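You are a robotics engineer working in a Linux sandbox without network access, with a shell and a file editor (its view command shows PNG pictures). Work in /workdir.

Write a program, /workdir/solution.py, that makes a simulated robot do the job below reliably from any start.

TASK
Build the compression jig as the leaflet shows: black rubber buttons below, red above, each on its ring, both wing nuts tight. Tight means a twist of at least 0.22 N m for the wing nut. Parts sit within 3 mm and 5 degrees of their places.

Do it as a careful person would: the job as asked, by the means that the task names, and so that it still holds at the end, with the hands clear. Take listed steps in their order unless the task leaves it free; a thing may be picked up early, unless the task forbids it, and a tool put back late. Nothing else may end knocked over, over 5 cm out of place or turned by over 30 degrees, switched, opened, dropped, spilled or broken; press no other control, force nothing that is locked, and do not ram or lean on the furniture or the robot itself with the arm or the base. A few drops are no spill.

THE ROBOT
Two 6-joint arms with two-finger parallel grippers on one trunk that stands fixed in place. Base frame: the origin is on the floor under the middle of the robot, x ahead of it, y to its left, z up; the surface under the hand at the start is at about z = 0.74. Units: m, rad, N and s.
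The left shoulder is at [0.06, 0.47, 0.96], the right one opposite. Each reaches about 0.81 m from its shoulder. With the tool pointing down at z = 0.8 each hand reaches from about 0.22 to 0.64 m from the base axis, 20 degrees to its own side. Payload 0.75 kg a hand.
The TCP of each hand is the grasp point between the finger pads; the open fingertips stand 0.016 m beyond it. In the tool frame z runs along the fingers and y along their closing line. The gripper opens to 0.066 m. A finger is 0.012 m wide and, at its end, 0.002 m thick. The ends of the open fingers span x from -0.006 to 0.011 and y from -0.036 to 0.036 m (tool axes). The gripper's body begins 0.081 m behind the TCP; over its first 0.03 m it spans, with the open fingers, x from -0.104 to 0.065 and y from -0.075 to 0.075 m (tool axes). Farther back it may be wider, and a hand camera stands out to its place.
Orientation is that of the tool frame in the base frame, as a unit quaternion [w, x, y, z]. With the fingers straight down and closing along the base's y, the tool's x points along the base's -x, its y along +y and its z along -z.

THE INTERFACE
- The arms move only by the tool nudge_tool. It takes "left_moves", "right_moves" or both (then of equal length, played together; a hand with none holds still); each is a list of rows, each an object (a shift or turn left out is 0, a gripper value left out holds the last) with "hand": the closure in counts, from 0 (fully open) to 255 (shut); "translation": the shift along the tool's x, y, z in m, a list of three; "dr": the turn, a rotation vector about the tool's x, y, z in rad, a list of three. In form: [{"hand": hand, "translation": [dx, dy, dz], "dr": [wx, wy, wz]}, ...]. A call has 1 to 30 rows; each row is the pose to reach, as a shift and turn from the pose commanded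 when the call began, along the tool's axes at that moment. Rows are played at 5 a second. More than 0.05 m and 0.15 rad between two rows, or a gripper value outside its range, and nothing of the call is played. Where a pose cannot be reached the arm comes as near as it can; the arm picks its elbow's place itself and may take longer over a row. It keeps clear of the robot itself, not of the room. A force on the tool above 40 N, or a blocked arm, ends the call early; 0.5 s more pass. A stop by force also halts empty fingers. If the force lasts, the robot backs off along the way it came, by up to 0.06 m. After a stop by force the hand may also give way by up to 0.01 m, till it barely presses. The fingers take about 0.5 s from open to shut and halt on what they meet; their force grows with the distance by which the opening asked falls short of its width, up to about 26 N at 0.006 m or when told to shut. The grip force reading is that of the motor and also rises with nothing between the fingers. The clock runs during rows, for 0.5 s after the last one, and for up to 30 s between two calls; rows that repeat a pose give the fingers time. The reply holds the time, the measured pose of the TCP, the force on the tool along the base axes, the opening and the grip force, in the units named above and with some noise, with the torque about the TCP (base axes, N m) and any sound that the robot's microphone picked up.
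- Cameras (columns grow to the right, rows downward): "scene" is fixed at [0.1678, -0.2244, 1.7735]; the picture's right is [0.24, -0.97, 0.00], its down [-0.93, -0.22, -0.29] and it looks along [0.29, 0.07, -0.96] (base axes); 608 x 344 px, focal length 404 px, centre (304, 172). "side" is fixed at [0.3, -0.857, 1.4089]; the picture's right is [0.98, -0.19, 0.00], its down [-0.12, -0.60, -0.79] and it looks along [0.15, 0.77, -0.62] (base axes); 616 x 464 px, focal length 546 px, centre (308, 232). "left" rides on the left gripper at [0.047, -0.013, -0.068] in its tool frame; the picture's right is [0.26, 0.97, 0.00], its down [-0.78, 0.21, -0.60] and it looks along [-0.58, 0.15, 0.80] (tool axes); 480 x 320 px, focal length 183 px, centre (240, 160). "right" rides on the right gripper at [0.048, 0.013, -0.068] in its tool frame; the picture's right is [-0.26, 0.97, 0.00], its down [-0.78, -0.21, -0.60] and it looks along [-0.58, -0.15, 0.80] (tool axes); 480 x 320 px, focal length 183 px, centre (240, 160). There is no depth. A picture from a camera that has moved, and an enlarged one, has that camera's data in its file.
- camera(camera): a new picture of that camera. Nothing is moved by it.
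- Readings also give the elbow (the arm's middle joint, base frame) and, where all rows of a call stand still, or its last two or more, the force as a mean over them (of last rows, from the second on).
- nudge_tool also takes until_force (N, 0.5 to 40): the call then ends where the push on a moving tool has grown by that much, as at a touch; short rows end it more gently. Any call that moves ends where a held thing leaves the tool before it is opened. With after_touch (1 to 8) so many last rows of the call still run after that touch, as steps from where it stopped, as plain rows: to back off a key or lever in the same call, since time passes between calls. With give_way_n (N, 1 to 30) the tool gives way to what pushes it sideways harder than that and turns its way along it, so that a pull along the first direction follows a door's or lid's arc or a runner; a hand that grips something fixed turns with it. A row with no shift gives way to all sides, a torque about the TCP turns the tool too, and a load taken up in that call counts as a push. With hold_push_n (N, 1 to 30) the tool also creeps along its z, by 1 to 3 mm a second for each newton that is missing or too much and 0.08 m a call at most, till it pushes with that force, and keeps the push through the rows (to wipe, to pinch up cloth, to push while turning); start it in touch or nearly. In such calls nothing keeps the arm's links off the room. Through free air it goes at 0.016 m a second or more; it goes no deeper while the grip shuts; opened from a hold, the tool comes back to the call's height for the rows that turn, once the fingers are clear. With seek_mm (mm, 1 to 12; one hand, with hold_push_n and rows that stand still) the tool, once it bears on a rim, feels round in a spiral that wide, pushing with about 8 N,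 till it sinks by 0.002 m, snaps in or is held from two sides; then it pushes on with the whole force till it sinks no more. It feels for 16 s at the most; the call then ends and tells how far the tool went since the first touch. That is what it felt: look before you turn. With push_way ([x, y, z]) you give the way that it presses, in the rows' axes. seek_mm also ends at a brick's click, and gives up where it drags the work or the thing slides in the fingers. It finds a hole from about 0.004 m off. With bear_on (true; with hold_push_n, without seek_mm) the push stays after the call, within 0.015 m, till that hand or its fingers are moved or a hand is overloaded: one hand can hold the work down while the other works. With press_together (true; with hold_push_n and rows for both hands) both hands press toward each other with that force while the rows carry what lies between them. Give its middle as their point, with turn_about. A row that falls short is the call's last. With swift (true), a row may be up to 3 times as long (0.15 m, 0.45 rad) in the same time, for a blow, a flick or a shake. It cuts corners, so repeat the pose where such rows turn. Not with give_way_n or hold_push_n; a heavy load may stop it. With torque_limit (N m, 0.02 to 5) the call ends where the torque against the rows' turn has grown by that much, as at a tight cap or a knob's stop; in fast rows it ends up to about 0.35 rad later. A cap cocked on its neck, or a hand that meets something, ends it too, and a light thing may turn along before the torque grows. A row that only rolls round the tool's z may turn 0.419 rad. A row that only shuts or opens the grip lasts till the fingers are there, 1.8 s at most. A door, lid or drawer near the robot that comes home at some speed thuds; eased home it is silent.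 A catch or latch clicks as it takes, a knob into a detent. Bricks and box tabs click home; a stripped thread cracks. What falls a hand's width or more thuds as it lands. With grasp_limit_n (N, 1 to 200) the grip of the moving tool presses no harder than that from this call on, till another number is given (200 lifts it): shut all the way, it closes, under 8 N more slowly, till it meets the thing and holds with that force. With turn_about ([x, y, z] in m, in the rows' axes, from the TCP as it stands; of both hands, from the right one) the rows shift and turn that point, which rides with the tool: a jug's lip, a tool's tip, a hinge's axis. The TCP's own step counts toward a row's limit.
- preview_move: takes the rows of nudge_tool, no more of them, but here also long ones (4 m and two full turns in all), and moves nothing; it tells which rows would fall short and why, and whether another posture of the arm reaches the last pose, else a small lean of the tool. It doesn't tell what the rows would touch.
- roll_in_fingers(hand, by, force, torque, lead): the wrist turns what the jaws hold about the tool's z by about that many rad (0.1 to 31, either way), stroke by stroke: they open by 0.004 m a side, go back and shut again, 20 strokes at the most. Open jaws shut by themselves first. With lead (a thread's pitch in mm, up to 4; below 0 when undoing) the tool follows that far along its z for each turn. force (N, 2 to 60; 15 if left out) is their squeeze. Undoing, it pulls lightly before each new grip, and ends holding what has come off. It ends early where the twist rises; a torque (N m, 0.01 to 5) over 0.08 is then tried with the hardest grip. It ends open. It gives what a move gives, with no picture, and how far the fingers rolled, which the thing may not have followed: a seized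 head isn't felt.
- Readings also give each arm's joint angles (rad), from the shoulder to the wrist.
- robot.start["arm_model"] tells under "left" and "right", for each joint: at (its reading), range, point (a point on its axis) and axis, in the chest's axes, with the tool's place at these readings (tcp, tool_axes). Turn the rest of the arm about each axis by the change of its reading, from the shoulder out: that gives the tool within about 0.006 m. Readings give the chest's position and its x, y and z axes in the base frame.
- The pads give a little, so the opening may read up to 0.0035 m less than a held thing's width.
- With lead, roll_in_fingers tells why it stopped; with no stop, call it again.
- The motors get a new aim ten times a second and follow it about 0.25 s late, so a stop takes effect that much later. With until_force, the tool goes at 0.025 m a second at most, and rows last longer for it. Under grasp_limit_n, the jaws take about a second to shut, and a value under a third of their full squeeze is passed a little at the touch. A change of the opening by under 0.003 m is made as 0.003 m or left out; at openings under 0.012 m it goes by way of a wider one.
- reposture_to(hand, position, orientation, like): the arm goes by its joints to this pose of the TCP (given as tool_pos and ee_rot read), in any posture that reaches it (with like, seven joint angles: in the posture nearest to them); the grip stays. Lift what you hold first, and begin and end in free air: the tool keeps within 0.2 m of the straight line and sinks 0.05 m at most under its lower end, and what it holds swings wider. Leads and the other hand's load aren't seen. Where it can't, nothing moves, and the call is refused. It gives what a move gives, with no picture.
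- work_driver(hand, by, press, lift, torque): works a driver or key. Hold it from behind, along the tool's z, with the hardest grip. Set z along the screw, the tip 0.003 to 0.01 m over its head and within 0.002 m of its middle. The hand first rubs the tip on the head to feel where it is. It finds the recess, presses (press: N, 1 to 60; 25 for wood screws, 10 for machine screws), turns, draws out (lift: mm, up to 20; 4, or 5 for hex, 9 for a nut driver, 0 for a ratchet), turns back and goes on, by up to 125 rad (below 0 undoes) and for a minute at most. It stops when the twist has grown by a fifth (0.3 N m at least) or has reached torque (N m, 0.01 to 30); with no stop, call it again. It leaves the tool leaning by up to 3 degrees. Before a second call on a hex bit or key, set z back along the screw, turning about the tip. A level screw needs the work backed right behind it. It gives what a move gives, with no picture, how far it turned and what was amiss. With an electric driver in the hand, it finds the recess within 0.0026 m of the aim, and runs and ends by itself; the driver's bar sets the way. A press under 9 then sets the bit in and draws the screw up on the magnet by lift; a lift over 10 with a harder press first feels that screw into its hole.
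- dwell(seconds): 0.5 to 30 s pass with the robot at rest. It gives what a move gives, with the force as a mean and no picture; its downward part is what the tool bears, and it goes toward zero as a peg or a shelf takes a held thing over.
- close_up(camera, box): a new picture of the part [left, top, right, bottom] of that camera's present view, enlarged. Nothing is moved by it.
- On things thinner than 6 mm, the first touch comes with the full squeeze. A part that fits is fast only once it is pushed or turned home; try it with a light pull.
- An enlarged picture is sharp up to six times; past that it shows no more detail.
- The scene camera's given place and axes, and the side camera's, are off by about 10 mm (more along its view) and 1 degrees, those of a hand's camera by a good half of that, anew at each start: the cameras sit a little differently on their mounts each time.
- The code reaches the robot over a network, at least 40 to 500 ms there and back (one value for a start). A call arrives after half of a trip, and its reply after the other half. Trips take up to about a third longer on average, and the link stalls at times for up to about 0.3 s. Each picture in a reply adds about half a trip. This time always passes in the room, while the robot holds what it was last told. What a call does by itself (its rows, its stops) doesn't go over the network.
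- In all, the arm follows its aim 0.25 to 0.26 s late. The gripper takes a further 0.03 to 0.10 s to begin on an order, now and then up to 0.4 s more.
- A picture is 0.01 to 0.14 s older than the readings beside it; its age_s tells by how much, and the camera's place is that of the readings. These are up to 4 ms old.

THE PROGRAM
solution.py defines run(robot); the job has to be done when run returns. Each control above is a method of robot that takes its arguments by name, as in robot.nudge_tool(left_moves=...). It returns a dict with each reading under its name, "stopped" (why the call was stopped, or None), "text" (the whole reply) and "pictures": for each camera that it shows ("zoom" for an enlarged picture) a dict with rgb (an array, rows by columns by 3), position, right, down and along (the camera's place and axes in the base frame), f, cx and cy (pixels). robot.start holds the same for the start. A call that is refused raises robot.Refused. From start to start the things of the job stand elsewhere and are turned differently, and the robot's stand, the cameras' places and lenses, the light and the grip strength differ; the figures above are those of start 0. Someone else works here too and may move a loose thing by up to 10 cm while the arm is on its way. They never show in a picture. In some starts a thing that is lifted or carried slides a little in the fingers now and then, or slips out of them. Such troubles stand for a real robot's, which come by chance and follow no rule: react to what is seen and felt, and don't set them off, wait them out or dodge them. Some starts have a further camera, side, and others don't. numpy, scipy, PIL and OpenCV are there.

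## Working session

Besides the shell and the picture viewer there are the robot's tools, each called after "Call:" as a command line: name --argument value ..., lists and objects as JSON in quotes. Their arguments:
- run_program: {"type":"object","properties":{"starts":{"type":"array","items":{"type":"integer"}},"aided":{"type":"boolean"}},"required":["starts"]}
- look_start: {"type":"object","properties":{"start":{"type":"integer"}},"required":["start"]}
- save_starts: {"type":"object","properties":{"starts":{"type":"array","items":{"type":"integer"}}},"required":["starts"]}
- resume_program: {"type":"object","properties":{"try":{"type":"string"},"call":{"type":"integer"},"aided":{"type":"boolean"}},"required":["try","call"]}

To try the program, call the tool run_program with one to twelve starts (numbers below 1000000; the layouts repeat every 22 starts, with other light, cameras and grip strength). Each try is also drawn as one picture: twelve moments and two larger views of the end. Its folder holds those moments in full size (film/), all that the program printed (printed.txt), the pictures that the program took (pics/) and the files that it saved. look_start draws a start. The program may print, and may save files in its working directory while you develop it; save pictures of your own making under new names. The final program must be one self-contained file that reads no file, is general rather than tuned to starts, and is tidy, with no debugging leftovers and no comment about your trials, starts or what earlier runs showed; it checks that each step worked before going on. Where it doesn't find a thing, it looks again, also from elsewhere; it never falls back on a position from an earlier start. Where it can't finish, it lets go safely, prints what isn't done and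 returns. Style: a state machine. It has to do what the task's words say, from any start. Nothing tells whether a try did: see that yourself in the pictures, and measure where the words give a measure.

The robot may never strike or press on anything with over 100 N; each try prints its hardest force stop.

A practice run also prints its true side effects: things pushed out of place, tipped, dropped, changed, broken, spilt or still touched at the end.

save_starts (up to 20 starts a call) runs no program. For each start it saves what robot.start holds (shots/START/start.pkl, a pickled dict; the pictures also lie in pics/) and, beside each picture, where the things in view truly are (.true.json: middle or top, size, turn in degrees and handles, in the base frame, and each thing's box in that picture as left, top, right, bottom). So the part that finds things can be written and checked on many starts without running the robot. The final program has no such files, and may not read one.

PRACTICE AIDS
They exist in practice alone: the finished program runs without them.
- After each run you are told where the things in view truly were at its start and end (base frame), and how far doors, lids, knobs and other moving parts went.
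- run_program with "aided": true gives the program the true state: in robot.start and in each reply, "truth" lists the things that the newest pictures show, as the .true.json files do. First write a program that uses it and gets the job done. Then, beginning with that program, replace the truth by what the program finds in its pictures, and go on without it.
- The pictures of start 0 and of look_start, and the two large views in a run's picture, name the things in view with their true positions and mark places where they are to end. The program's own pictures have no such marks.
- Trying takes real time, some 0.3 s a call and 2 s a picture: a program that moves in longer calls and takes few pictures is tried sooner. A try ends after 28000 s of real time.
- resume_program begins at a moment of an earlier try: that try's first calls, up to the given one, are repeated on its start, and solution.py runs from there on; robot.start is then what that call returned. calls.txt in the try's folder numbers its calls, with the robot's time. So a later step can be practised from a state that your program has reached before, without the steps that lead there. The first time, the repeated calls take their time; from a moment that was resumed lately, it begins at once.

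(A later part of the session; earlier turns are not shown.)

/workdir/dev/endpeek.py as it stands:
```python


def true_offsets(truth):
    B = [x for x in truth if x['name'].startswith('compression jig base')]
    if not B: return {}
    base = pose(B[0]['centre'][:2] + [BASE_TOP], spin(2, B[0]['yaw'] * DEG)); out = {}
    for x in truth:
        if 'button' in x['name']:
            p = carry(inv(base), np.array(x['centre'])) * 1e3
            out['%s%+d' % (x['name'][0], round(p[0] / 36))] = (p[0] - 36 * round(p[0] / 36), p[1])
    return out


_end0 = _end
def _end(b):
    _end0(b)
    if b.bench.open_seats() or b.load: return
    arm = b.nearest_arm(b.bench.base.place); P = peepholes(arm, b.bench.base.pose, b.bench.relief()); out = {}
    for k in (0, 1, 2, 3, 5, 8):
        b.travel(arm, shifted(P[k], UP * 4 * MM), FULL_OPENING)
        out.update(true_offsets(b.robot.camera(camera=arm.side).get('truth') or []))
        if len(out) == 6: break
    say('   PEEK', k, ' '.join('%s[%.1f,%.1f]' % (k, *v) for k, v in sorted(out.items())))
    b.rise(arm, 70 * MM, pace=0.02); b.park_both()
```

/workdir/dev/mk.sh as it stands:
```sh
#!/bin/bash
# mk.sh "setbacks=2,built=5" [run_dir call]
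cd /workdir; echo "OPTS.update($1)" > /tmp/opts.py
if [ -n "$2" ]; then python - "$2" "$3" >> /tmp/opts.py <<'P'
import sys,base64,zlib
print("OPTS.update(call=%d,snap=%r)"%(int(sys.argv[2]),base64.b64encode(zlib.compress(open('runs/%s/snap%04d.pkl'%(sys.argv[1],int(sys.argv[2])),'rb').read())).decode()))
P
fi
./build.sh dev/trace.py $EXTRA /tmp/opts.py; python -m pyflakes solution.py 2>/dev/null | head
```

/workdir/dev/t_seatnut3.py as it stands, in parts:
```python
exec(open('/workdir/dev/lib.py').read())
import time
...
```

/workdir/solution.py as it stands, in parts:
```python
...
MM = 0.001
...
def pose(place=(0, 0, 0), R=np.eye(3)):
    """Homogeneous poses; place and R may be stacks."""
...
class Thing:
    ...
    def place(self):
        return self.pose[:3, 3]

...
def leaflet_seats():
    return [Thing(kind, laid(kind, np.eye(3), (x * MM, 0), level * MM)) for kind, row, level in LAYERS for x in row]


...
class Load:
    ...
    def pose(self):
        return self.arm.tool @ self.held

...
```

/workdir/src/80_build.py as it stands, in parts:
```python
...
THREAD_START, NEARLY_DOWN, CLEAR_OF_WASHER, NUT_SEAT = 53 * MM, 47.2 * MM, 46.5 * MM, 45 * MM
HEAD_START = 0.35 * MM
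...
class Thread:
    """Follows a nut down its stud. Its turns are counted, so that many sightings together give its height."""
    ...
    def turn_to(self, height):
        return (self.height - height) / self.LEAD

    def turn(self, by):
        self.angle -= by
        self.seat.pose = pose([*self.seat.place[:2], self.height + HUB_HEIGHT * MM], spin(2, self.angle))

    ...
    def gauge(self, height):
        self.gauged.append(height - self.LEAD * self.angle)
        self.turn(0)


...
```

```bash
cd /workdir && cat > dev/t_order.py <<'E'
exec(open('/workdir/dev/lib.py').read())
seats=[s for s in leaflet_seats() if s.kind=='nut']
T=[Thread(s,pose([*s.place[:2],63*MM])) for s in seats]
for n in range(9):
    thread,other=sorted(T,key=lambda t:(t.tight,-t.height))
    if thread.tight: break
    floor=-np.inf if other.tight else min(other.height-HEAD_START,CLEAR_OF_WASHER)
    thread.turn(min(thread.turn_to(floor),thread.turn_to(90.6*MM-other.height)+.5*other.tight)); thread.gauge(thread.height+.1*MM)
    thread.tight=thread.height+other.height<90.7*MM
    print(T.index(thread),'%.2f'%(thread.height*1e3),thread.tight)
E
python dev/t_order.py; sed -n 462,512p src/80_build.py
EXTRA="dev/peep.py dev/endpeek.py" dev/mk.sh "setbacks=30,watch=0"; python -c "import ast;ast.parse(open('solution.py').read())"
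```

```text
0 46.55 False
1 46.25 False
0 45.94 False
1 45.63 False
0 45.31 False
1 45.32 True
0 45.20 True
        self.repeats = 0
        return self.choose

    def screw(self):
        """Turns the higher nut by half turns, till it is tight or a little ahead of the other one.

        Buttons creep out from between plates that close unevenly, so the nuts take turns over the last stretch.
        The nut is gauged at both ends of a stroke: seen from opposite sides, the errors cancel.
        """
        thread, other = sorted(self.threads.values(), key=lambda thread: (thread.tight, -thread.height))
        floor = -np.inf if other.tight else min(other.height - HEAD_START, CLEAR_OF_WASHER)
        seat, hub, base = thread.seat, GRIPS["nut"][0], self.bench.base.pose
        arm = self.nearest_arm(carry(base, seat.place))

        def wrist(tool):
            return arm.chain.sign * arm.chain.inverse(tool)[..., 5]

        def hold(nut, near=None):
            """The grip on the hub with the wrist nearest to an angle, or to where it is."""
            tools = hub.candidates(nut[None], np.zeros(1))[0]
            return tools[abs(wrist(tools) - (wrist(arm.tool) if near is None else near)).argmin()]

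        self.travel(arm, shifted(hold(base @ seat.pose, PI / 2 - WRIST_LIMIT), UP * 32 * MM), CLEAR_OF_WINGS)
        base = self.sight_stack(arm, base, seat)
        arm.move(hold(self.sight_nut(arm, base, thread)[0]), pace=0.008)
        while self.strokes < MOST_STROKES:
            self.strokes += 1
            nut, height = self.sight_nut(arm, base, thread)
            thread.gauge(height)
            base = shifted(base, nut[:3, 3] - carry(base, seat.place))
            arm.settle(hold(nut), within=0.8 * MM, height=1.2 * MM, tries=3)
            if not -5 * MM < arm.shut(hub.force) - hub.width < 3 * MM:
                raise Setback("the hub of the nut is not between the fingers")
            low = min(height, thread.height) < NEARLY_DOWN
            if not low:
                arm.nudge(shifted(arm.tool, -UP * 0.8 * MM), FINGERTIP, SHORT_REACH, free=False)
            tight, base = self.stroke(arm, base, thread, 18 * DEG if low else PI, floor)
            arm.play([arm.aim_for(arm.read)] * 3, CLEAR_OF_WINGS)
            if not tight:
                thread.gauge(self.sight_nut(arm, base, thread)[1])
            if tight or thread.turn_to(floor) < 35 * DEG:
                self.rise(arm, 35 * MM, pace=0.014)
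                if thread.height > NUT_SEAT + 3 * MM:
                    raise Setback("the nut jams before it is down")
                thread.tight = tight
                return self.choose
            arm.roll(wrist(hold(base @ seat.pose, PI / 2 - WRIST_LIMIT)) - wrist(arm.tool))
        return self.give_up

    def stroke(self, arm, base, thread, step, floor):
        """Turns the held nut step by step, no lower than the floor; while it resists, up to the wrist's limit.
2719 solution.py
```

Call:
run_program --starts '[324,235,226,234,396,397,398,400,403,406,416,417]' --aided true

```text
start 324: the program ran to its end; ended at 1759 s after 1090 calls; force stops 0; side effects: none; picture: runs/052_start324/film.png
truly, at the start (base frame, m): compression jig base middle [0.347, -0.045, 0.79], turned -80.0 degrees; brass spacer middle [0.577, -0.038, 0.757], turned -128.0 degrees; brass spacer middle [0.382, 0.206, 0.757], turned -67.0 degrees; black rubber button middle [0.393, -0.257, 0.758], turned 135.0 degrees; black rubber button middle [0.665, -0.402, 0.753], turned 63.0 degrees; black rubber button middle [0.371, -0.182, 0.758], turned 57.0 degrees; pressure plate middle [0.515, 0.14, 0.766], turned -90.0 degrees; brass spacer middle [0.378, 0.16, 0.757], turned 98.0 degrees; brass spacer middle [0.429, 0.161, 0.757], turned 92.0 degrees; red rubber button middle [0.43, -0.162, 0.758], turned 176.0 degrees; red rubber button middle [0.649, -0.157, 0.758], turned -153.0 degrees; red rubber button middle [0.663, -0.345, 0.753], turned -141.0 degrees; pressure plate middle [0.6, 0.14, 0.766], turned -90.0 degrees; thick washer middle [0.58, -0.25, 0.762], turned -90.0 degrees; thick washer middle [0.58, -0.31, 0.762], turned -90.0 degrees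; wing nut middle [0.579, -0.173, 0.76], turned 51.0 degrees
truly, at the end (base frame, m): compression jig base middle [0.378, -0.046, 0.79], turned -67.0 degrees; brass spacer middle [0.405, -0.11, 0.769], turned -96.0 degrees; brass spacer middle [0.351, 0.018, 0.769], turned -83.0 degrees; black rubber button middle [0.363, -0.013, 0.77], turned 145.0 degrees; black rubber button middle [0.377, -0.047, 0.77], turned 57.0 degrees; pressure plate middle [0.378, -0.046, 0.78], turned -67.0 degrees; brass spacer middle [0.404, -0.11, 0.789], turned 99.0 degrees; brass spacer middle [0.351, 0.018, 0.789], turned 76.0 degrees; red rubber button middle [0.39, -0.079, 0.79], turned -96.0 degrees; red rubber button middle [0.378, -0.045, 0.79], turned -94.0 degrees; red rubber button middle [0.363, -0.013, 0.79], turned -58.0 degrees; pressure plate middle [0.378, -0.046, 0.8], turned -67.0 degrees; thick washer middle [0.35, 0.018, 0.806], turned -76.0 degrees; wing nut middle [0.351, 0.019, 0.818], turned -58.0 degrees; wing nut middle [0.405, -0.11, 0.818], turned 30.0 degrees; green banana plug middle [0.602, -0.6, 0.746], turned -90.0 degrees
setback in fetch: the spacer is not there
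the jig is built and both wing nuts are tight

start 235: the program ran to its end; ended at 2067 s after 1239 calls; force stops 0; side effects: none; picture: runs/052_start235/film.png
truly, at the start (base frame, m): compression jig base middle [0.531, -0.178, 0.79], turned -177.0 degrees; brass spacer middle [0.52, -0.076, 0.757], turned -56.0 degrees; brass spacer middle [0.354, 0.125, 0.757], turned -149.0 degrees; black rubber button middle [0.461, -0.046, 0.758], turned 77.0 degrees; black rubber button middle [0.369, -0.424, 0.758], turned 78.0 degrees; black rubber button middle [0.342, -0.364, 0.758], turned 23.0 degrees; pressure plate middle [0.515, 0.14, 0.766], turned -90.0 degrees; brass spacer middle [0.387, 0.226, 0.757], turned 127.0 degrees; brass spacer middle [0.445, 0.12, 0.757], turned -97.0 degrees; red rubber button middle [0.445, -0.106, 0.758], turned -26.0 degrees; red rubber button middle [0.343, -0.298, 0.758], turned 24.0 degrees; red rubber button middle [0.662, -0.323, 0.754], turned -17.0 degrees; pressure plate middle [0.6, 0.14, 0.766], turned -90.0 degrees; thick washer middle [0.58, -0.25, 0.762], turned -90.0 degrees; thick washer middle [0.58, -0.31, 0.762], turned -90.0 degrees; wing nut middle [0.48, -0.38, 0.76], turned -145.0 degrees
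truly, at the end (base frame, m): compression jig base middle [0.366, -0.064, 0.79], turned 138.0 degrees; brass spacer middle [0.418, -0.111, 0.769], turned -45.0 degrees; brass spacer middle [0.418, -0.111, 0.789], turned -163.0 degrees; black rubber button middle [0.393, -0.087, 0.77], turned 25.0 degrees; black rubber button middle [0.34, -0.039, 0.77], turned 41.0 degrees; black rubber button middle [0.367, -0.063, 0.77], turned 30.0 degrees; pressure plate middle [0.366, -0.063, 0.78], turned -42.0 degrees; brass spacer middle [0.314, -0.018, 0.769], turned 120.0 degrees; brass spacer middle [0.314, -0.017, 0.789], turned -104.0 degrees; red rubber button middle [0.366, -0.064, 0.79], turned -18.0 degrees; red rubber button middle [0.339, -0.041, 0.79], turned -28.0 degrees; red rubber button middle [0.393, -0.087, 0.79], turned 117.0 degrees; pressure plate middle [0.366, -0.064, 0.8], turned -42.0 degrees; thick washer middle [0.314, -0.017, 0.806], turned -59.0 degrees; thick washer middle [0.418, -0.112, 0.807], turned -103.0 degrees; wing nut middle [0.314, -0.017, 0.818], turned 146.0 degrees
setback in seat: the red button does not go to its ring
setback in seat: the red button does not go to its ring
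the jig is built and both wing nuts are tight

start 226: the program ran to its end; ended at 1827 s after 1237 calls; force stops 0; side effects: none; picture: runs/052_start226/film.png
truly, at the start (base frame, m): compression jig base middle [0.515, -0.09, 0.79], turned -90.0 degrees; brass spacer middle [0.354, -0.071, 0.757], turned 162.0 degrees; brass spacer middle [0.363, 0.111, 0.757], turned -30.0 degrees; black rubber button middle [0.442, -0.179, 0.758], turned 140.0 degrees; black rubber button middle [0.552, -0.425, 0.758], turned -107.0 degrees; black rubber button middle [0.501, -0.429, 0.758], turned -26.0 degrees; pressure plate middle [0.515, 0.14, 0.766], turned -90.0 degrees; brass spacer middle [0.364, 0.211, 0.757], turned 5.0 degrees; brass spacer middle [0.562, 0.252, 0.757], turned 94.0 degrees; red rubber button middle [0.511, -0.219, 0.758], turned 75.0 degrees; red rubber button middle [0.439, -0.425, 0.758], turned -106.0 degrees; red rubber button middle [0.646, -0.447, 0.754], turned -146.0 degrees; pressure plate middle [0.6, 0.14, 0.766], turned -90.0 degrees; thick washer middle [0.58, -0.25, 0.762], turned -90.0 degrees; thick washer middle [0.58, -0.31, 0.762], turned -90.0 degrees; wing nut middle [0.342, -0.245, 0.76], turned 67.0 degrees
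truly, at the end (base frame, m): compression jig base middle [0.409, -0.05, 0.79], turned -65.0 degrees; brass spacer middle [0.439, -0.113, 0.769], turned 163.0 degrees; brass spacer middle [0.439, -0.113, 0.789], turned -31.0 degrees; black rubber button middle [0.41, -0.051, 0.77], turned -156.0 degrees; black rubber button middle [0.423, -0.083, 0.77], turned -133.0 degrees; black rubber button middle [0.395, -0.017, 0.77], turned 22.0 degrees; pressure plate middle [0.409, -0.05, 0.78], turned -65.0 degrees; brass spacer middle [0.379, 0.014, 0.769], turned -21.0 degrees; brass spacer middle [0.379, 0.013, 0.789], turned 41.0 degrees; red rubber button middle [0.409, -0.05, 0.79], turned 48.0 degrees; red rubber button middle [0.425, -0.083, 0.79], turned -119.0 degrees; red rubber button middle [0.394, -0.018, 0.79], turned -100.0 degrees; pressure plate middle [0.409, -0.05, 0.8], turned -64.0 degrees; thick washer middle [0.379, 0.014, 0.806], turned -109.0 degrees; thick washer middle [0.439, -0.114, 0.806], turned -63.0 degrees; wing nut middle [0.439, -0.113, 0.818], turned -100.0 degrees
setback in seat: the nut does not go onto the stud
the jig is built and both wing nuts are tight

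start 234: the program ran to its end; ended at 1926 s after 1183 calls; force stops 0; side effects: none; picture: runs/052_start234/film.png
truly, at the start (base frame, m): compression jig base middle [0.515, -0.09, 0.79], turned -90.0 degrees; brass spacer middle [0.36, 0.06, 0.757], turned -26.0 degrees; brass spacer middle [0.45, 0.213, 0.757], turned 81.0 degrees; black rubber button middle [0.45, -0.087, 0.758], turned -73.0 degrees; black rubber button middle [0.61, -0.011, 0.758], turned 122.0 degrees; black rubber button middle [0.396, -0.333, 0.758], turned 25.0 degrees; pressure plate middle [0.515, 0.14, 0.766], turned -90.0 degrees; brass spacer middle [0.386, 0.22, 0.757], turned -7.0 degrees; brass spacer middle [0.394, 0.124, 0.757], turned 116.0 degrees; red rubber button middle [0.394, -0.184, 0.758], turned -166.0 degrees; red rubber button middle [0.436, -0.385, 0.758], turned 160.0 degrees; red rubber button middle [0.341, -0.324, 0.758], turned 131.0 degrees; pressure plate middle [0.6, 0.14, 0.766], turned -90.0 degrees; thick washer middle [0.58, -0.25, 0.762], turned -90.0 degrees; thick washer middle [0.58, -0.31, 0.762], turned -90.0 degrees; wing nut middle [0.537, -0.316, 0.76], turned 117.0 degrees
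truly, at the end (base frame, m): compression jig base middle [0.402, -0.068, 0.79], turned -49.0 degrees; brass spacer middle [0.448, -0.12, 0.769], turned -142.0 degrees; brass spacer middle [0.355, -0.015, 0.769], turned 62.0 degrees; black rubber button middle [0.401, -0.067, 0.77], turned -74.0 degrees; black rubber button middle [0.376, -0.04, 0.77], turned 46.0 degrees; black rubber button middle [0.424, -0.094, 0.77], turned 8.0 degrees; pressure plate middle [0.401, -0.067, 0.78], turned -49.0 degrees; brass spacer middle [0.355, -0.015, 0.789], turned -40.0 degrees; brass spacer middle [0.448, -0.121, 0.789], turned 110.0 degrees; red rubber button middle [0.401, -0.067, 0.79], turned 178.0 degrees; red rubber button middle [0.425, -0.094, 0.79], turned 159.0 degrees; red rubber button middle [0.378, -0.04, 0.79], turned 130.0 degrees; pressure plate middle [0.401, -0.067, 0.801], turned -49.0 degrees; thick washer middle [0.356, -0.015, 0.806], turned -85.0 degrees; thick washer middle [0.447, -0.121, 0.807], turned -69.0 degrees; wing nut middle [0.448, -0.121, 0.819], turned 106.0 degrees
the jig is built and both wing nuts are tight

start 396: the program ran to its end; ended at 2178 s after 1263 calls; force stops 0; side effects: none; picture: runs/052_start396/film.png
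truly, at the start (base frame, m): compression jig base middle [0.527, -0.017, 0.79], turned 8.0 degrees; brass spacer middle [0.393, 0.028, 0.757], turned -55.0 degrees; brass spacer middle [0.378, 0.099, 0.757], turned 107.0 degrees; black rubber button middle [0.375, -0.142, 0.758], turned 116.0 degrees; black rubber button middle [0.471, -0.302, 0.758], turned 59.0 degrees; black rubber button middle [0.655, -0.447, 0.754], turned 48.0 degrees; pressure plate middle [0.515, 0.14, 0.766], turned -90.0 degrees; brass spacer middle [0.378, 0.174, 0.757], turned -151.0 degrees; brass spacer middle [0.448, 0.183, 0.757], turned -54.0 degrees; red rubber button middle [0.396, -0.089, 0.758], turned 52.0 degrees; red rubber button middle [0.548, -0.435, 0.758], turned -60.0 degrees; red rubber button middle [0.498, -0.456, 0.754], turned -180.0 degrees; pressure plate middle [0.6, 0.14, 0.766], turned -90.0 degrees; thick washer middle [0.58, -0.25, 0.762], turned -90.0 degrees; thick washer middle [0.58, -0.31, 0.762], turned -90.0 degrees; wing nut middle [0.633, -0.271, 0.76], turned -115.0 degrees
truly, at the end (base frame, m): compression jig base middle [0.375, -0.051, 0.79], turned -1.0 degrees; brass spacer middle [0.306, -0.05, 0.769], turned -46.0 degrees; brass spacer middle [0.306, -0.05, 0.789], turned 97.0 degrees; black rubber button middle [0.375, -0.05, 0.77], turned 106.0 degrees; black rubber button middle [0.339, -0.051, 0.77], turned 64.0 degrees; black rubber button middle [0.411, -0.052, 0.77], turned 151.0 degrees; pressure plate middle [0.376, -0.05, 0.78], turned -1.0 degrees; brass spacer middle [0.445, -0.052, 0.789], turned -168.0 degrees; brass spacer middle [0.445, -0.052, 0.769], turned -77.0 degrees; red rubber button middle [0.339, -0.051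, 0.79], turned 57.0 degrees; red rubber button middle [0.376, -0.051, 0.79], turned -70.0 degrees; red rubber button middle [0.412, -0.051, 0.79], turned -81.0 degrees; pressure plate middle [0.375, -0.051, 0.8], turned -1.0 degrees; thick washer middle [0.445, -0.051, 0.806], turned -91.0 degrees; thick washer middle [0.306, -0.05, 0.807], turned -3.0 degrees; wing nut middle [0.305, -0.05, 0.819], turned 84.0 degrees
setback in fetch: the right arm was stopped: stopped in row 2 (right hand): the held thing left the tool; the commanded pose is now the measured one
setback in seat: the right arm was stopped: stopped in row 1 (right hand): the held thing left the tool; the commanded pose is now the measured one
setback in fetch: the right arm was stopped: stopped in row 8 (right hand): the held thing left the tool; the commanded pose is now the measured one
setback in seat: the right arm was stopped: stopped in row 5 (right hand): the held thing left the tool; the commanded pose is now the measured one
setback in seat: the nut does not go onto the stud
setback in screw: the right arm was stopped: stopped in row 4 (right hand): the held thing left the tool; the commanded pose is now the measured one
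the jig is built and both wing nuts are tight

start 397: the program ran to its end; ended at 1794 s after 1135 calls; force stops 0; side effects: none; picture: runs/052_start397/film.png
truly, at the start (base frame, m): compression jig base middle [0.515, -0.09, 0.79], turned -90.0 degrees; brass spacer middle [0.601, 0.024, 0.757], turned 104.0 degrees; brass spacer middle [0.429, 0.096, 0.757], turned -104.0 degrees; black rubber button middle [0.445, -0.137, 0.758], turned 55.0 degrees; black rubber button middle [0.365, -0.215, 0.758], turned -131.0 degrees; black rubber button middle [0.428, -0.447, 0.754], turned -48.0 degrees; pressure plate middle [0.515, 0.14, 0.766], turned -90.0 degrees; brass spacer middle [0.412, 0.159, 0.757], turned -52.0 degrees; brass spacer middle [0.398, 0.225, 0.757], turned 171.0 degrees; red rubber button middle [0.477, -0.234, 0.758], turned 25.0 degrees; red rubber button middle [0.345, -0.353, 0.758], turned 97.0 degrees; red rubber button middle [0.625, -0.383, 0.758], turned -93.0 degrees; pressure plate middle [0.6, 0.14, 0.766], turned -90.0 degrees; thick washer middle [0.58, -0.25, 0.762], turned -90.0 degrees; thick washer middle [0.58, -0.31, 0.762], turned -90.0 degrees; wing nut middle [0.624, -0.23, 0.76], turned -80.0 degrees
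truly, at the end (base frame, m): compression jig base middle [0.387, -0.034, 0.79], turned -71.0 degrees; brass spacer middle [0.364, 0.032, 0.789], turned 83.0 degrees; brass spacer middle [0.41, -0.101, 0.769], turned -131.0 degrees; black rubber button middle [0.398, -0.068, 0.77], turned 25.0 degrees; black rubber button middle [0.387, -0.034, 0.77], turned -56.0 degrees; black rubber button middle [0.375, -0.001, 0.77], turned 123.0 degrees; pressure plate middle [0.387, -0.033, 0.78], turned -71.0 degrees; brass spacer middle [0.41, -0.1, 0.789], turned -73.0 degrees; brass spacer middle [0.364, 0.032, 0.769], turned 140.0 degrees; red rubber button middle [0.387, -0.033, 0.79], turned -6.0 degrees; red rubber button middle [0.376, 0.001, 0.79], turned 66.0 degrees; red rubber button middle [0.399, -0.066, 0.79], turned -107.0 degrees; pressure plate middle [0.387, -0.034, 0.8], turned -71.0 degrees; thick washer middle [0.365, 0.033, 0.806], turned -91.0 degrees; thick washer middle [0.41, -0.1, 0.806], turned -85.0 degrees; wing nut middle [0.364, 0.032, 0.818], turned 148.0 degrees
setback in fetch: the right arm was stopped: stopped in row 7 (right hand): the held thing left the tool; the commanded pose is now the measured one
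setback in screw: the nut is not to be seen on its stud
the jig is built and both wing nuts are tight

start 398: the program ran to its end; ended at 2195 s after 1282 calls; force stops 0; side effects: none; picture: runs/052_start398/film.png
truly, at the start (base frame, m): compression jig base middle [0.536, -0.12, 0.79], turned 87.0 degrees; brass spacer middle [0.666, -0.115, 0.745], turned -5.0 degrees; brass spacer middle [0.373, 0.206, 0.757], turned 5.0 degrees; black rubber button middle [0.423, -0.064, 0.758], turned -176.0 degrees; black rubber button middle [0.665, -0.419, 0.753], turned 6.0 degrees; black rubber button middle [0.617, -0.449, 0.753], turned -88.0 degrees; pressure plate middle [0.515, 0.14, 0.766], turned -90.0 degrees; brass spacer middle [0.413, 0.226, 0.757], turned 21.0 degrees; brass spacer middle [0.391, 0.114, 0.757], turned -131.0 degrees; red rubber button middle [0.398, -0.196, 0.758], turned 115.0 degrees; red rubber button middle [0.415, 0.024, 0.758], turned 77.0 degrees; red rubber button middle [0.36, -0.096, 0.758], turned -107.0 degrees; pressure plate middle [0.6, 0.14, 0.766], turned -90.0 degrees; thick washer middle [0.58, -0.25, 0.762], turned -90.0 degrees; thick washer middle [0.58, -0.31, 0.762], turned -90.0 degrees; wing nut middle [0.608, -0.355, 0.76], turned -76.0 degrees
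truly, at the end (base frame, m): compression jig base middle [0.41, -0.065, 0.79], turned 124.0 degrees; brass spacer middle [0.371, -0.007, 0.789], turned 109.0 degrees; brass spacer middle [0.449, -0.123, 0.789], turned -101.0 degrees; black rubber button middle [0.43, -0.095, 0.77], turned -179.0 degrees; black rubber button middle [0.41, -0.066, 0.77], turned 0.0 degrees; black rubber button middle [0.391, -0.035, 0.77], turned -86.0 degrees; pressure plate middle [0.41, -0.066, 0.78], turned -56.0 degrees; brass spacer middle [0.371, -0.008, 0.769], turned 4.0 degrees; brass spacer middle [0.449, -0.123, 0.769], turned -151.0 degrees; red rubber button middle [0.41, -0.066, 0.79], turned 127.0 degrees; red rubber button middle [0.389, -0.035, 0.79], turned 30.0 degrees; red rubber button middle [0.43, -0.095, 0.79], turned -65.0 degrees; pressure plate middle [0.41, -0.066, 0.801], turned -56.0 degrees; thick washer middle [0.371, -0.007, 0.806], turned -79.0 degrees; thick washer middle [0.45, -0.124, 0.806], turned -70.0 degrees; wing nut middle [0.449, -0.123, 0.818], turned 131.0 degrees
setback in fetch: the fingers do not get down to the black
the jig is built and both wing nuts are tight

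start 400: the program ran to its end; ended at 2164 s after 1347 calls; force stops 0; side effects: none; picture: runs/052_start400/film.png
truly, at the start (base frame, m): compression jig base middle [0.558, -0.015, 0.79], turned -174.0 degrees; brass spacer middle [0.364, 0.124, 0.757], turned -93.0 degrees; brass spacer middle [0.397, 0.24, 0.757], turned -95.0 degrees; black rubber button middle [0.429, 0.035, 0.758], turned -85.0 degrees; black rubber button middle [0.475, -0.339, 0.758], turned 12.0 degrees; black rubber button middle [0.634, -0.196, 0.758], turned -130.0 degrees; pressure plate middle [0.515, 0.24, 0.766], turned -90.0 degrees; brass spacer middle [0.45, 0.211, 0.757], turned 71.0 degrees; brass spacer middle [0.451, 0.346, 0.757], turned -24.0 degrees; red rubber button middle [0.392, -0.125, 0.758], turned 24.0 degrees; red rubber button middle [0.359, -0.066, 0.758], turned -179.0 degrees; red rubber button middle [0.552, -0.302, 0.758], turned -90.0 degrees; pressure plate middle [0.6, 0.24, 0.766], turned -90.0 degrees; thick washer middle [0.58, -0.15, 0.762], turned -90.0 degrees; thick washer middle [0.58, -0.21, 0.762], turned -90.0 degrees; wing nut middle [0.534, -0.172, 0.76], turned -44.0 degrees
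truly, at the end (base frame, m): compression jig base middle [0.358, -0.067, 0.79], turned 139.0 degrees; brass spacer middle [0.305, -0.021, 0.789], turned -108.0 degrees; brass spacer middle [0.411, -0.113, 0.789], turned -154.0 degrees; black rubber button middle [0.33, -0.044, 0.77], turned -83.0 degrees; black rubber button middle [0.358, -0.067, 0.77], turned 15.0 degrees; black rubber button middle [0.384, -0.091, 0.77], turned -174.0 degrees; pressure plate middle [0.358, -0.067, 0.78], turned 139.0 degrees; brass spacer middle [0.411, -0.113, 0.769], turned 43.0 degrees; brass spacer middle [0.306, -0.022, 0.769], turned -126.0 degrees; red rubber button middle [0.358, -0.067, 0.79], turned -5.0 degrees; red rubber button middle [0.386, -0.091, 0.79], turned 134.0 degrees; red rubber button middle [0.331, -0.044, 0.79], turned -89.0 degrees; pressure plate middle [0.358, -0.067, 0.8], turned -41.0 degrees; thick washer middle [0.411, -0.114, 0.806], turned -120.0 degrees; thick washer middle [0.306, -0.021, 0.806], turned -89.0 degrees; wing nut middle [0.305, -0.022, 0.818], turned 158.0 degrees
setback in fetch: the red is not there
setback in seat: the nut has swung round in the fingers
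the jig is built and both wing nuts are tight

start 403: the program ran to its end; ended at 2036 s after 1058 calls; force stops 0; side effects: none; picture: runs/052_start403/film.png
truly, at the start (base frame, m): compression jig base middle [0.567, 0.02, 0.79], turned 11.0 degrees; brass spacer middle [0.537, -0.17, 0.757], turned -170.0 degrees; brass spacer middle [0.351, 0.166, 0.757], turned 110.0 degrees; black rubber button middle [0.413, -0.061, 0.758], turned 50.0 degrees; black rubber button middle [0.524, -0.104, 0.758], turned 37.0 degrees; black rubber button middle [0.388, -0.343, 0.758], turned 29.0 degrees; pressure plate middle [0.515, 0.19, 0.766], turned -90.0 degrees; brass spacer middle [0.405, 0.144, 0.757], turned 3.0 degrees; brass spacer middle [0.4, 0.241, 0.757], turned 63.0 degrees; red rubber button middle [0.41, 0.002, 0.758], turned -60.0 degrees; red rubber button middle [0.661, -0.11, 0.754], turned -65.0 degrees; red rubber button middle [0.357, -0.243, 0.758], turned -101.0 degrees; pressure plate middle [0.6, 0.19, 0.766], turned -90.0 degrees; thick washer middle [0.58, -0.2, 0.762], turned -90.0 degrees; thick washer middle [0.58, -0.26, 0.762], turned -90.0 degrees; wing nut middle [0.618, -0.342, 0.76], turned 118.0 degrees
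truly, at the end (base frame, m): compression jig base middle [0.377, -0.033, 0.79], turned -22.0 degrees; brass spacer middle [0.312, -0.007, 0.769], turned -175.0 degrees; brass spacer middle [0.442, -0.059, 0.789], turned 93.0 degrees; black rubber button middle [0.378, -0.033, 0.77], turned 45.0 degrees; black rubber button middle [0.411, -0.046, 0.77], turned 3.0 degrees; black rubber button middle [0.344, -0.018, 0.77], turned 55.0 degrees; pressure plate middle [0.378, -0.032, 0.78], turned -22.0 degrees; brass spacer middle [0.312, -0.007, 0.789], turned -11.0 degrees; brass spacer middle [0.442, -0.059, 0.769], turned 31.0 degrees; red rubber button middle [0.377, -0.033, 0.79], turned -65.0 degrees; red rubber button middle [0.411, -0.046, 0.79], turned 15.0 degrees; red rubber button middle [0.344, -0.019, 0.79], turned -90.0 degrees; pressure plate middle [0.377, -0.032, 0.8], turned -22.0 degrees; thick washer middle [0.442, -0.059, 0.806], turned -96.0 degrees; thick washer middle [0.313, -0.007, 0.806], turned -44.0 degrees; wing nut middle [0.312, -0.007, 0.818], turned 28.0 degrees
the jig is built and both wing nuts are tight

start 406: the program ran to its end; ended at 2028 s after 1249 calls; force stops 0; side effects: none; picture: runs/052_start406/film.png
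truly, at the start (base frame, m): compression jig base middle [0.542, -0.051, 0.79], turned -15.0 degrees; brass spacer middle [0.49, 0.254, 0.757], turned -16.0 degrees; brass spacer middle [0.359, 0.116, 0.757], turned 118.0 degrees; black rubber button middle [0.393, -0.143, 0.758], turned -107.0 degrees; black rubber button middle [0.642, -0.21, 0.758], turned 5.0 degrees; black rubber button middle [0.457, -0.434, 0.758], turned -113.0 degrees; pressure plate middle [0.515, 0.14, 0.766], turned -90.0 degrees; brass spacer middle [0.408, 0.175, 0.757], turned -66.0 degrees; brass spacer middle [0.373, 0.22, 0.757], turned -44.0 degrees; red rubber button middle [0.454, -0.249, 0.758], turned -126.0 degrees; red rubber button middle [0.669, -0.321, 0.755], turned 87.0 degrees; red rubber button middle [0.343, -0.171, 0.758], turned 11.0 degrees; pressure plate middle [0.6, 0.14, 0.766], turned -90.0 degrees; thick washer middle [0.58, -0.25, 0.762], turned -90.0 degrees; thick washer middle [0.58, -0.31, 0.762], turned -90.0 degrees; wing nut middle [0.368, -0.236, 0.76], turned -101.0 degrees
truly, at the end (base frame, m): compression jig base middle [0.376, -0.054, 0.79], turned -19.0 degrees; brass spacer middle [0.441, -0.077, 0.789], turned -32.0 degrees; brass spacer middle [0.441, -0.077, 0.769], turned 103.0 degrees; black rubber button middle [0.41, -0.066, 0.77], turned -132.0 degrees; black rubber button middle [0.342, -0.043, 0.77], turned -33.0 degrees; black rubber button middle [0.376, -0.054, 0.77], turned -106.0 degrees; pressure plate middle [0.376, -0.055, 0.78], turned -19.0 degrees; brass spacer middle [0.31, -0.031, 0.789], turned -76.0 degrees; brass spacer middle [0.31, -0.031, 0.769], turned -82.0 degrees; red rubber button middle [0.376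, -0.055, 0.79], turned -135.0 degrees; red rubber button middle [0.341, -0.043, 0.79], turned -110.0 degrees; red rubber button middle [0.41, -0.065, 0.79], turned 1.0 degrees; pressure plate middle [0.375, -0.055, 0.8], turned -19.0 degrees; thick washer middle [0.31, -0.031, 0.806], turned -105.0 degrees; thick washer middle [0.442, -0.077, 0.807], turned -63.0 degrees; wing nut middle [0.309, -0.031, 0.818], turned -89.0 degrees
setback in seat: the red button does not go to its ring
setback in set_down: the right arm was stopped: stopped in row 24 (right hand): the held thing left the tool; the commanded pose is now the measured one
setback in fetch: the fingers have missed the red
the jig is built and both wing nuts are tight

start 416: the program ran to its end; ended at 1761 s after 1116 calls; force stops 0; side effects: none; picture: runs/052_start416/film.png
truly, at the start (base frame, m): compression jig base middle [0.515, -0.09, 0.79], turned -90.0 degrees; brass spacer middle [0.551, -0.213, 0.757], turned -82.0 degrees; brass spacer middle [0.393, 0.092, 0.757], turned 160.0 degrees; black rubber button middle [0.433, -0.1, 0.758], turned -3.0 degrees; black rubber button middle [0.599, -0.43, 0.758], turned -175.0 degrees; black rubber button middle [0.399, -0.406, 0.758], turned 120.0 degrees; pressure plate middle [0.515, 0.14, 0.766], turned -90.0 degrees; brass spacer middle [0.415, 0.195, 0.757], turned -72.0 degrees; brass spacer middle [0.351, 0.128, 0.757], turned 64.0 degrees; red rubber button middle [0.439, -0.177, 0.758], turned 24.0 degrees; red rubber button middle [0.538, -0.421, 0.758], turned -35.0 degrees; red rubber button middle [0.624, -0.119, 0.758], turned -164.0 degrees; pressure plate middle [0.6, 0.14, 0.766], turned -90.0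 degrees; thick washer middle [0.58, -0.25, 0.762], turned -90.0 degrees; thick washer middle [0.58, -0.31, 0.762], turned -90.0 degrees; wing nut middle [0.668, -0.231, 0.748], turned 57.0 degrees
truly, at the end (base frame, m): compression jig base middle [0.37, -0.02, 0.79], turned -47.0 degrees; brass spacer middle [0.417, -0.072, 0.769], turned -86.0 degrees; brass spacer middle [0.322, 0.03, 0.789], turned 149.0 degrees; black rubber button middle [0.369, -0.021, 0.77], turned -34.0 degrees; black rubber button middle [0.345, 0.007, 0.77], turned 18.0 degrees; black rubber button middle [0.394, -0.047, 0.77], turned 119.0 degrees; pressure plate middle [0.37, -0.02, 0.78], turned -47.0 degrees; brass spacer middle [0.322, 0.031, 0.769], turned -82.0 degrees; brass spacer middle [0.417, -0.072, 0.789], turned 51.0 degrees; red rubber button middle [0.37, -0.02, 0.79], turned 7.0 degrees; red rubber button middle [0.395, -0.047, 0.79], turned -37.0 degrees; red rubber button middle [0.345, 0.006, 0.79], turned -90.0 degrees; pressure plate middle [0.37, -0.02, 0.801], turned -47.0 degrees; thick washer middle [0.323, 0.031, 0.807], turned -101.0 degrees; thick washer middle [0.418, -0.072, 0.806], turned -52.0 degrees; wing nut middle [0.322, 0.031, 0.819], turned 103.0 degrees
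setback in fetch: the left arm was stopped: stopped in row 8 (left hand): the held thing left the tool; the commanded pose is now the measured one
setback in seat: the nut has swung round in the fingers
the jig is built and both wing nuts are tight

start 417: the program ran to its end; ended at 1700 s after 1136 calls; force stops 0; side effects: none; picture: runs/052_start417/film.png
truly, at the start (base frame, m): compression jig base middle [0.441, -0.16, 0.79], turned 106.0 degrees; brass spacer middle [0.257, -0.238, 0.757], turned 88.0 degrees; brass spacer middle [0.308, 0.09, 0.757], turned 174.0 degrees; black rubber button middle [0.307, -0.349, 0.758], turned 145.0 degrees; black rubber button middle [0.448, -0.526, 0.758], turned -53.0 degrees; black rubber button middle [0.248, -0.413, 0.758], turned -14.0 degrees; pressure plate middle [0.415, 0.04, 0.766], turned -90.0 degrees; brass spacer middle [0.319, 0.151, 0.757], turned 135.0 degrees; brass spacer middle [0.287, 0.035, 0.757], turned 111.0 degrees; red rubber button middle [0.326, -0.211, 0.758], turned -168.0 degrees; red rubber button middle [0.395, -0.414, 0.758], turned 152.0 degrees; red rubber button middle [0.34, -0.503, 0.758], turned 130.0 degrees; pressure plate middle [0.5, 0.04, 0.766], turned -90.0 degrees; thick washer middle [0.48, -0.35, 0.762], turned -90.0 degrees; thick washer middle [0.48, -0.41, 0.762], turned -90.0 degrees; wing nut middle [0.436, -0.329, 0.76], turned 90.0 degrees
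truly, at the end (base frame, m): compression jig base middle [0.354, -0.091, 0.79], turned 119.0 degrees; brass spacer middle [0.32, -0.029, 0.789], turned 101.0 degrees; brass spacer middle [0.388, -0.153, 0.789], turned 142.0 degrees; black rubber button middle [0.353, -0.09, 0.77], turned 128.0 degrees; black rubber button middle [0.371, -0.121, 0.77], turned -57.0 degrees; black rubber button middle [0.336, -0.059, 0.77], turned 88.0 degrees; pressure plate middle [0.354, -0.091, 0.78], turned 119.0 degrees; brass spacer middle [0.319, -0.029, 0.769], turned 143.0 degrees; brass spacer middle [0.388, -0.152, 0.769], turned 109.0 degrees; red rubber button middle [0.354, -0.091, 0.79], turned -156.0 degrees; red rubber button middle [0.371, -0.122, 0.79], turned -135.0 degrees; red rubber button middle [0.337, -0.059, 0.79], turned -156.0 degrees; pressure plate middle [0.354, -0.09, 0.8], turned -61.0 degrees; thick washer middle [0.32, -0.029, 0.807], turned -77.0 degrees; thick washer middle [0.388, -0.151, 0.806], turned -68.0 degrees; wing nut middle [0.388, -0.152, 0.818], turned -64.0 degrees
setback in seat: the nut has swung round in the fingers
setback in fetch: the fingers have missed the nut
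the jig is built and both wing nuts are tight
```

```bash
cd /workdir && for r in runs/052_start*; do echo "${r#runs/} $(grep -c SCREW $r/trace.txt) passes $(grep PEEK $r/trace.txt | sed 's/.*PEEK//')"; done; python dev/turns.py 052; for s in 396 397; do grep -B12 -A8 -E "SETBACK the (nut is not to be seen|right arm was stopped: stopped in row 4)" runs/052_start$s/trace.txt | cut -c1-170; echo; done
```

```text
052_start226 7 passes  0 b+0[1.3,0.5] b+1[-0.2,-1.3] b-1[0.2,1.3] r+0[0.0,-0.0] r+1[0.7,0.6] r-1[0.7,-0.1]
052_start234 6 passes  0 b+0[-1.4,-0.1] b+1[-1.9,-0.5] b-1[-2.2,-1.3] r+0[-1.4,-0.1] r+1[-1.3,0.3] r-1[-0.9,0.3]
052_start235 7 passes  0 b+0[-0.1,-1.4] b+1[0.1,-1.2] b-1[0.5,-1.0] r+0[-0.0,0.0] r+1[-0.5,1.0] r-1[0.5,-1.0]
052_start324 7 passes  0 b+0[0.5,-1.3] b+1[-0.2,-0.0] b-1[-0.2,-0.9] r+0[-0.9,0.4] r+1[-0.9,-1.8] r-1[-0.2,-0.9]
052_start396 8 passes  0 b+0[-0.0,1.0] b+1[0.0,-0.4] b-1[0.0,-0.6] r+0[1.0,0.0] r+1[1.0,0.6] r-1[0.0,-0.6]
052_start397 8 passes  0 b+0[0.0,-0.0] b+1[-0.3,-0.7] b-1[0.9,-0.6] r+0[-0.9,0.3] r+1[-1.8,0.9] r-1[-0.7,1.0]
052_start398 6 passes  0 b+0[-0.8,0.6] b+1[-0.5,-1.0] b-1[-0.1,0.2] r+0[-0.8,0.6] r+1[0.6,0.6] r-1[-0.1,0.2]
052_start400 7 passes  0 b+0[0.0,-0.0] b+1[0.2,1.0] b-1[0.6,1.1] r+0[0.0,-0.0] r+1[-0.5,0.4] r-1[-0.9,-0.3]
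052_start403 6 passes  0 b+0[0.9,0.4] b+1[0.4,0.7] b-1[-0.2,1.5] r+0[-0.0,0.0] r+1[0.4,0.7] r-1[0.2,0.6]
052_start406 7 passes  0 b+0[0.0,-0.0] b+1[0.1,-0.3] b-1[0.3,-0.7] r+0[0.3,-0.9] r+1[-0.3,0.7] r-1[-0.7,-1.0]
052_start416 6 passes  0 b+0[0.0,-1.4] b+1[0.1,-0.9] b-1[-0.8,0.1] r+0[0.0,0.0] r+1[0.8,-0.1] r-1[-0.1,-0.6]
052_start417 7 passes  0 b+0[1.4,0.4] b+1[0.7,0.2] b-1[1.5,-0.3] r+0[0.0,0.0] r+1[0.2,-0.6] r-1[0.6,0.2]
052_start226 | +1 y0  -86 start: est 53.66 (early 53.08 late 53.70) z - turns [2010, 2177, 2326, 2386] | -1 y0  -84 start: est 52.95 (early 52.65 late 52.82) z 61.72..61.75 turns [1801, 1988, 2156]
052_start234 | +1 y0   11 start: est 53.47 (early 53.28 late 53.33) z - turns [1988, 2210, 2387] | -1 y0  -76 start: est 52.77 (early 52.47 late 52.77) z 61.89..62.02 turns [1881, 2093, 2153]
052_start235 | -1 y0 -168 start: est 52.97 (early 52.43 late 52.87) z 61.68..61.72 turns [1793, 1980, 2148, 2206] | +1 y0   60 start: est 53.48 (early 53.10 late 53.45) z - turns [2100, 2254, 2332]
052_start324 | +1 y0  -57 start: est 53.48 (early 53.29 late 53.48) z 62.61..62.74 turns [1907, 2142, 2320, 2496] | -1 y0 -105 start: est 52.88 (early 52.55 late 52.78) z - turns [1876, 2039, 2170]
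052_start396 | -1 y0   60 start: est 53.63 (early 53.51 late 53.57) z 62.50..62.56 turns [1984, 2141, 2311, 2365] | +1 y0   17 start: est 52.89 (early 52.52 late 52.84) z - turns [903, 1945, 2100, 2276]
052_start397 | +1 y0 -103 start: est 53.53 (early 53.10 late 53.59) z 62.50..62.61 turns [2012, 2200, 2378, 2431] | -1 y0  -90 start: est 53.03 (early 52.18 late 53.16) z - turns [1883, 2092, 2152]
052_start398 | -1 y0 -128 start: est 53.82 (early 53.10 late 53.86) z 62.70..62.70 turns [2097, 2322, 2418] | +1 y0 -111 start: est 52.66 (early 52.25 late 52.61) z - turns [1870, 2058, 2118]
052_start400 | +1 y0   46 start: est 53.45 (early 53.43 late 53.50) z - turns [1964, 2155, 2318, 2392] | -1 y0  132 start: est 52.70 (early 52.14 late 52.78) z 61.60..61.66 turns [1758, 1940, 2150]
052_start403 | -1 y0   74 start: est 53.76 (early 53.43 late 53.79) z 62.66..62.70 turns [1988, 2170, 2407] | +1 y0 -151 start: est 53.08 (early 52.40 late 53.05) z - turns [1942, 2125, 2184]
052_start406 | +1 y0  -25 start: est 53.67 (early 53.14 late 53.49) z 62.51..62.63 turns [2014, 2204, 2365, 2427] | -1 y0 -147 start: est 52.87 (early 52.53 late 52.85) z - turns [1834, 2045, 2123]
052_start416 | -1 y0 -100 start: est 53.04 (early 52.61 late 53.21) z - turns [1758, 1971, 2200] | +1 y0 -106 start: est 53.36 (early 53.28 late 53.33) z 62.59..62.66 turns [2061, 2240, 2306]
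052_start417 | -1 y0   63 start: est 53.56 (early 53.04 late 53.44) z 62.70..62.86 turns [2038, 2233, 2404, 2449] | +1 y0  -60 start: est 52.62 (early 52.93 late 52.60) z - turns [1814, 2008, 2122]
1766 #989      roll 24 Tz 0.15 q6 50 lag 0.013 w14.4 
1767 #991    nut nut trust0.86 foot 50.6 inbase[67.8 -3.  60.8] yaw14 h50.22 notruth
1771 #993    nut nut trust0.91 foot 50.1 inbase[69.1 -3.3 60.1] yaw14 h50.29 notruth
1777 #996    settled [ 1.1  1.   1.5  0.   0.1 -0.1]
1781 #998    shut w15.2 miss [-160.5  371.4   63.9]
1785 #1000      roll 180 Tz 0.17 q6 27 lag 0.014 w14.1 
1786 #1001      roll 23 Tz 0.17 q6 50 lag 0.012 w14.1 
1788 #1003    nut nut trust0.85 foot 49.7 inbase[69.7  1.9 60.1] yaw-167 h49.65 notruth
1792 #1005    nut nut trust0.87 foot 49.6 inbase[71.   1.9 60.6] yaw-166 h49.66 notruth
1797 #1008    settled [ 0.5  1.1  4.9 -0.2 -0.   0. ]
1801 #1010    shut w15.2 miss [-160.3  372.4   68.5]
1803 #1011   STOP nudge_tool stopped in row 4 (right hand): the held thing left the tool; the commanded pose is now the measured one
1803 #1011 !! SETBACK the right arm was stopped: stopped in row 4 (right hand): the held thing left the tool; the commanded pose is now the measured one
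1803 #1011 RECOVER
1807 #1013 SURVEY
1814 #1022    survey 0 [] base [369.9 -43.8   6.8]
1814 #1022 CHOOSE
1814 #1022 SCREW
1831 #1024    stack plate trust0.93 turn -0.9 err[-5.5 -0.1] yaw-1.1
1831 #1025    nut nut trust0.92 foot 49.5 inbase[70.2  0.2 59. ] yaw-165 h49.65 notruth
1834 #1027    nut nut trust0.85 foot 49.6 inbase[69.  -1.  59.4] yaw-165 h49.65 notruth

1314 #812      roll 14 Tz 0.19 q6 68 lag -0.013 w14.3 
1316 #814    nut nut trust0.89 foot 46.9 inbase[70.2  0.8 57.1] yaw90 h46.58 err[ 3.2 -2.2  2. ] tilt0/0
1317 #816    nut nut trust0.90 foot 46.9 inbase[70.   0.7 57.1] yaw90 h46.63 err[ 3.4 -2.3  2. ] tilt0/0
1322 #819    settled [ 0.2 -0.2  0.5 -0.5  0.1  0. ]
1325 #821    shut w15.2 miss [-71.5 327.8  59.5]
1326 #822      roll 18 Tz 0.2 q6 73 lag -0.019 w15.2 
1327 #823      roll 18 Tz 0.18 q6 55 lag -0.011 w15.2 
1328 #824      roll 10 Tz 0.15 q6 45 lag -0.014 w15.2 
1329 #826    nut nut trust0.91 foot 46.9 inbase[70.5  0.3 56.7] yaw45 h46.51 err[ 2.8 -2.1  2.1] tilt0/0
1332 #827 CHOOSE
1332 #827 SCREW
1343 #830    stack plate trust0.67 turn -1.5 err[ 21.3 -32.1] yaw0.1
1343 #831 !! SETBACK the nut is not to be seen on its stud
1343 #831    nut nut trust0.09 [ 460.7 -118.2  817. ] notruth
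1343 #831 RECOVER
1346 #832 SURVEY
1352 #840    survey 0 [] base [407.5 -42.  123.3]
1352 #840 CHOOSE
1352 #840 SCREW
1366 #842    stack plate trust0.95 turn -0.1 err[ 1.8 -2.1] yaw0.1
1366 #843    nut nut trust0.84 foot 51.7 inbase[-69.7   0.4  63. ] yaw-90 h52.71 notruth
```

```bash
cd /workdir && python - <<'E'
import cv2,numpy as np,glob
a=cv2.imread(glob.glob('runs/052_start397/s0830_*')[0]); b=cv2.imread(glob.glob('runs/052_start397/s0842_*')[0])
cv2.imwrite('pics/m.png',np.hstack([a,b]))
E
grep -h "stack plate" runs/052_*/trace.txt | awk '{print $5}' | sort | uniq -c | head -14; grep -B2 -A3 "#830 " runs/052_start397/trace.txt | cut -c1-150; grep "stack plate" runs/052_start397/trace.txt | head -3; for r in runs/052_*; do grep -E "roll .*Tz 0\.[3-9]|SCREW" $r/trace.txt | awk '/SCREW/{printf "| "} /roll/{printf "%s ",$6}'; echo; done
```

```text
      1 trust0.67
      1 trust0.73
      1 trust0.77
      1 trust0.78
      2 trust0.80
      1 trust0.81
      1 trust0.82
      1 trust0.83
      1 trust0.84
      8 trust0.85
      7 trust0.86
      6 trust0.87
     10 trust0.88
      5 trust0.89
1332 #827 CHOOSE
1332 #827 SCREW
1343 #830    stack plate trust0.67 turn -1.5 err[ 21.3 -32.1] yaw0.1
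1343 #831 !! SETBACK the nut is not to be seen on its stud
1343 #831    nut nut trust0.09 [ 460.7 -118.2  817. ] notruth
1343 #831 RECOVER
1107 #673    stack plate trust0.94 turn 0.1 err[ 2.9 -2.4] yaw-0.4
1343 #830    stack plate trust0.67 turn -1.5 err[ 21.3 -32.1] yaw0.1
1366 #842    stack plate trust0.95 turn -0.1 err[ 1.8 -2.1] yaw0.1
| | | | | | 0.3 0.46 0.39 0.55 0.63 0.97 | 0.38 0.69 0.83 
| | | | | 0.34 0.52 0.71 0.73 | 0.4 0.67 0.77 
| | | | | 0.37 | 0.39 0.56 0.71 | 0.39 0.62 0.74 
| | | | | | 0.32 0.6 0.64 | 0.37 0.38 0.48 0.32 0.43 0.61 0.73 
| | | | | | | 0.3 0.43 0.47 0.58 0.55 0.48 0.42 0.46 0.55 0.72 | 0.68 0.39 0.49 0.8 
| | | | | | 0.31 0.36 0.39 0.5 0.52 0.63 0.46 0.8 | 0.35 0.78 0.93 | 0.41 0.61 0.73 
| | | | | 0.47 0.6 0.72 | 0.5 0.59 0.68 
| | | | | | 0.31 0.38 0.49 0.44 0.67 0.55 0.58 0.31 0.62 0.73 | 0.42 0.85 0.97 
| | | | | 0.33 0.47 0.49 0.4 0.51 0.63 0.77 | 0.52 0.73 0.95 
| | | | | 0.35 0.44 | 0.51 0.52 0.74 0.79 | 0.4 0.61 0.7 
| | | | | 0.36 0.47 0.35 0.5 0.33 0.64 0.72 | 0.34 0.63 0.51 0.71 
| | | | | | 0.33 0.44 0.59 0.63 | 0.38 0.72 0.88 
```

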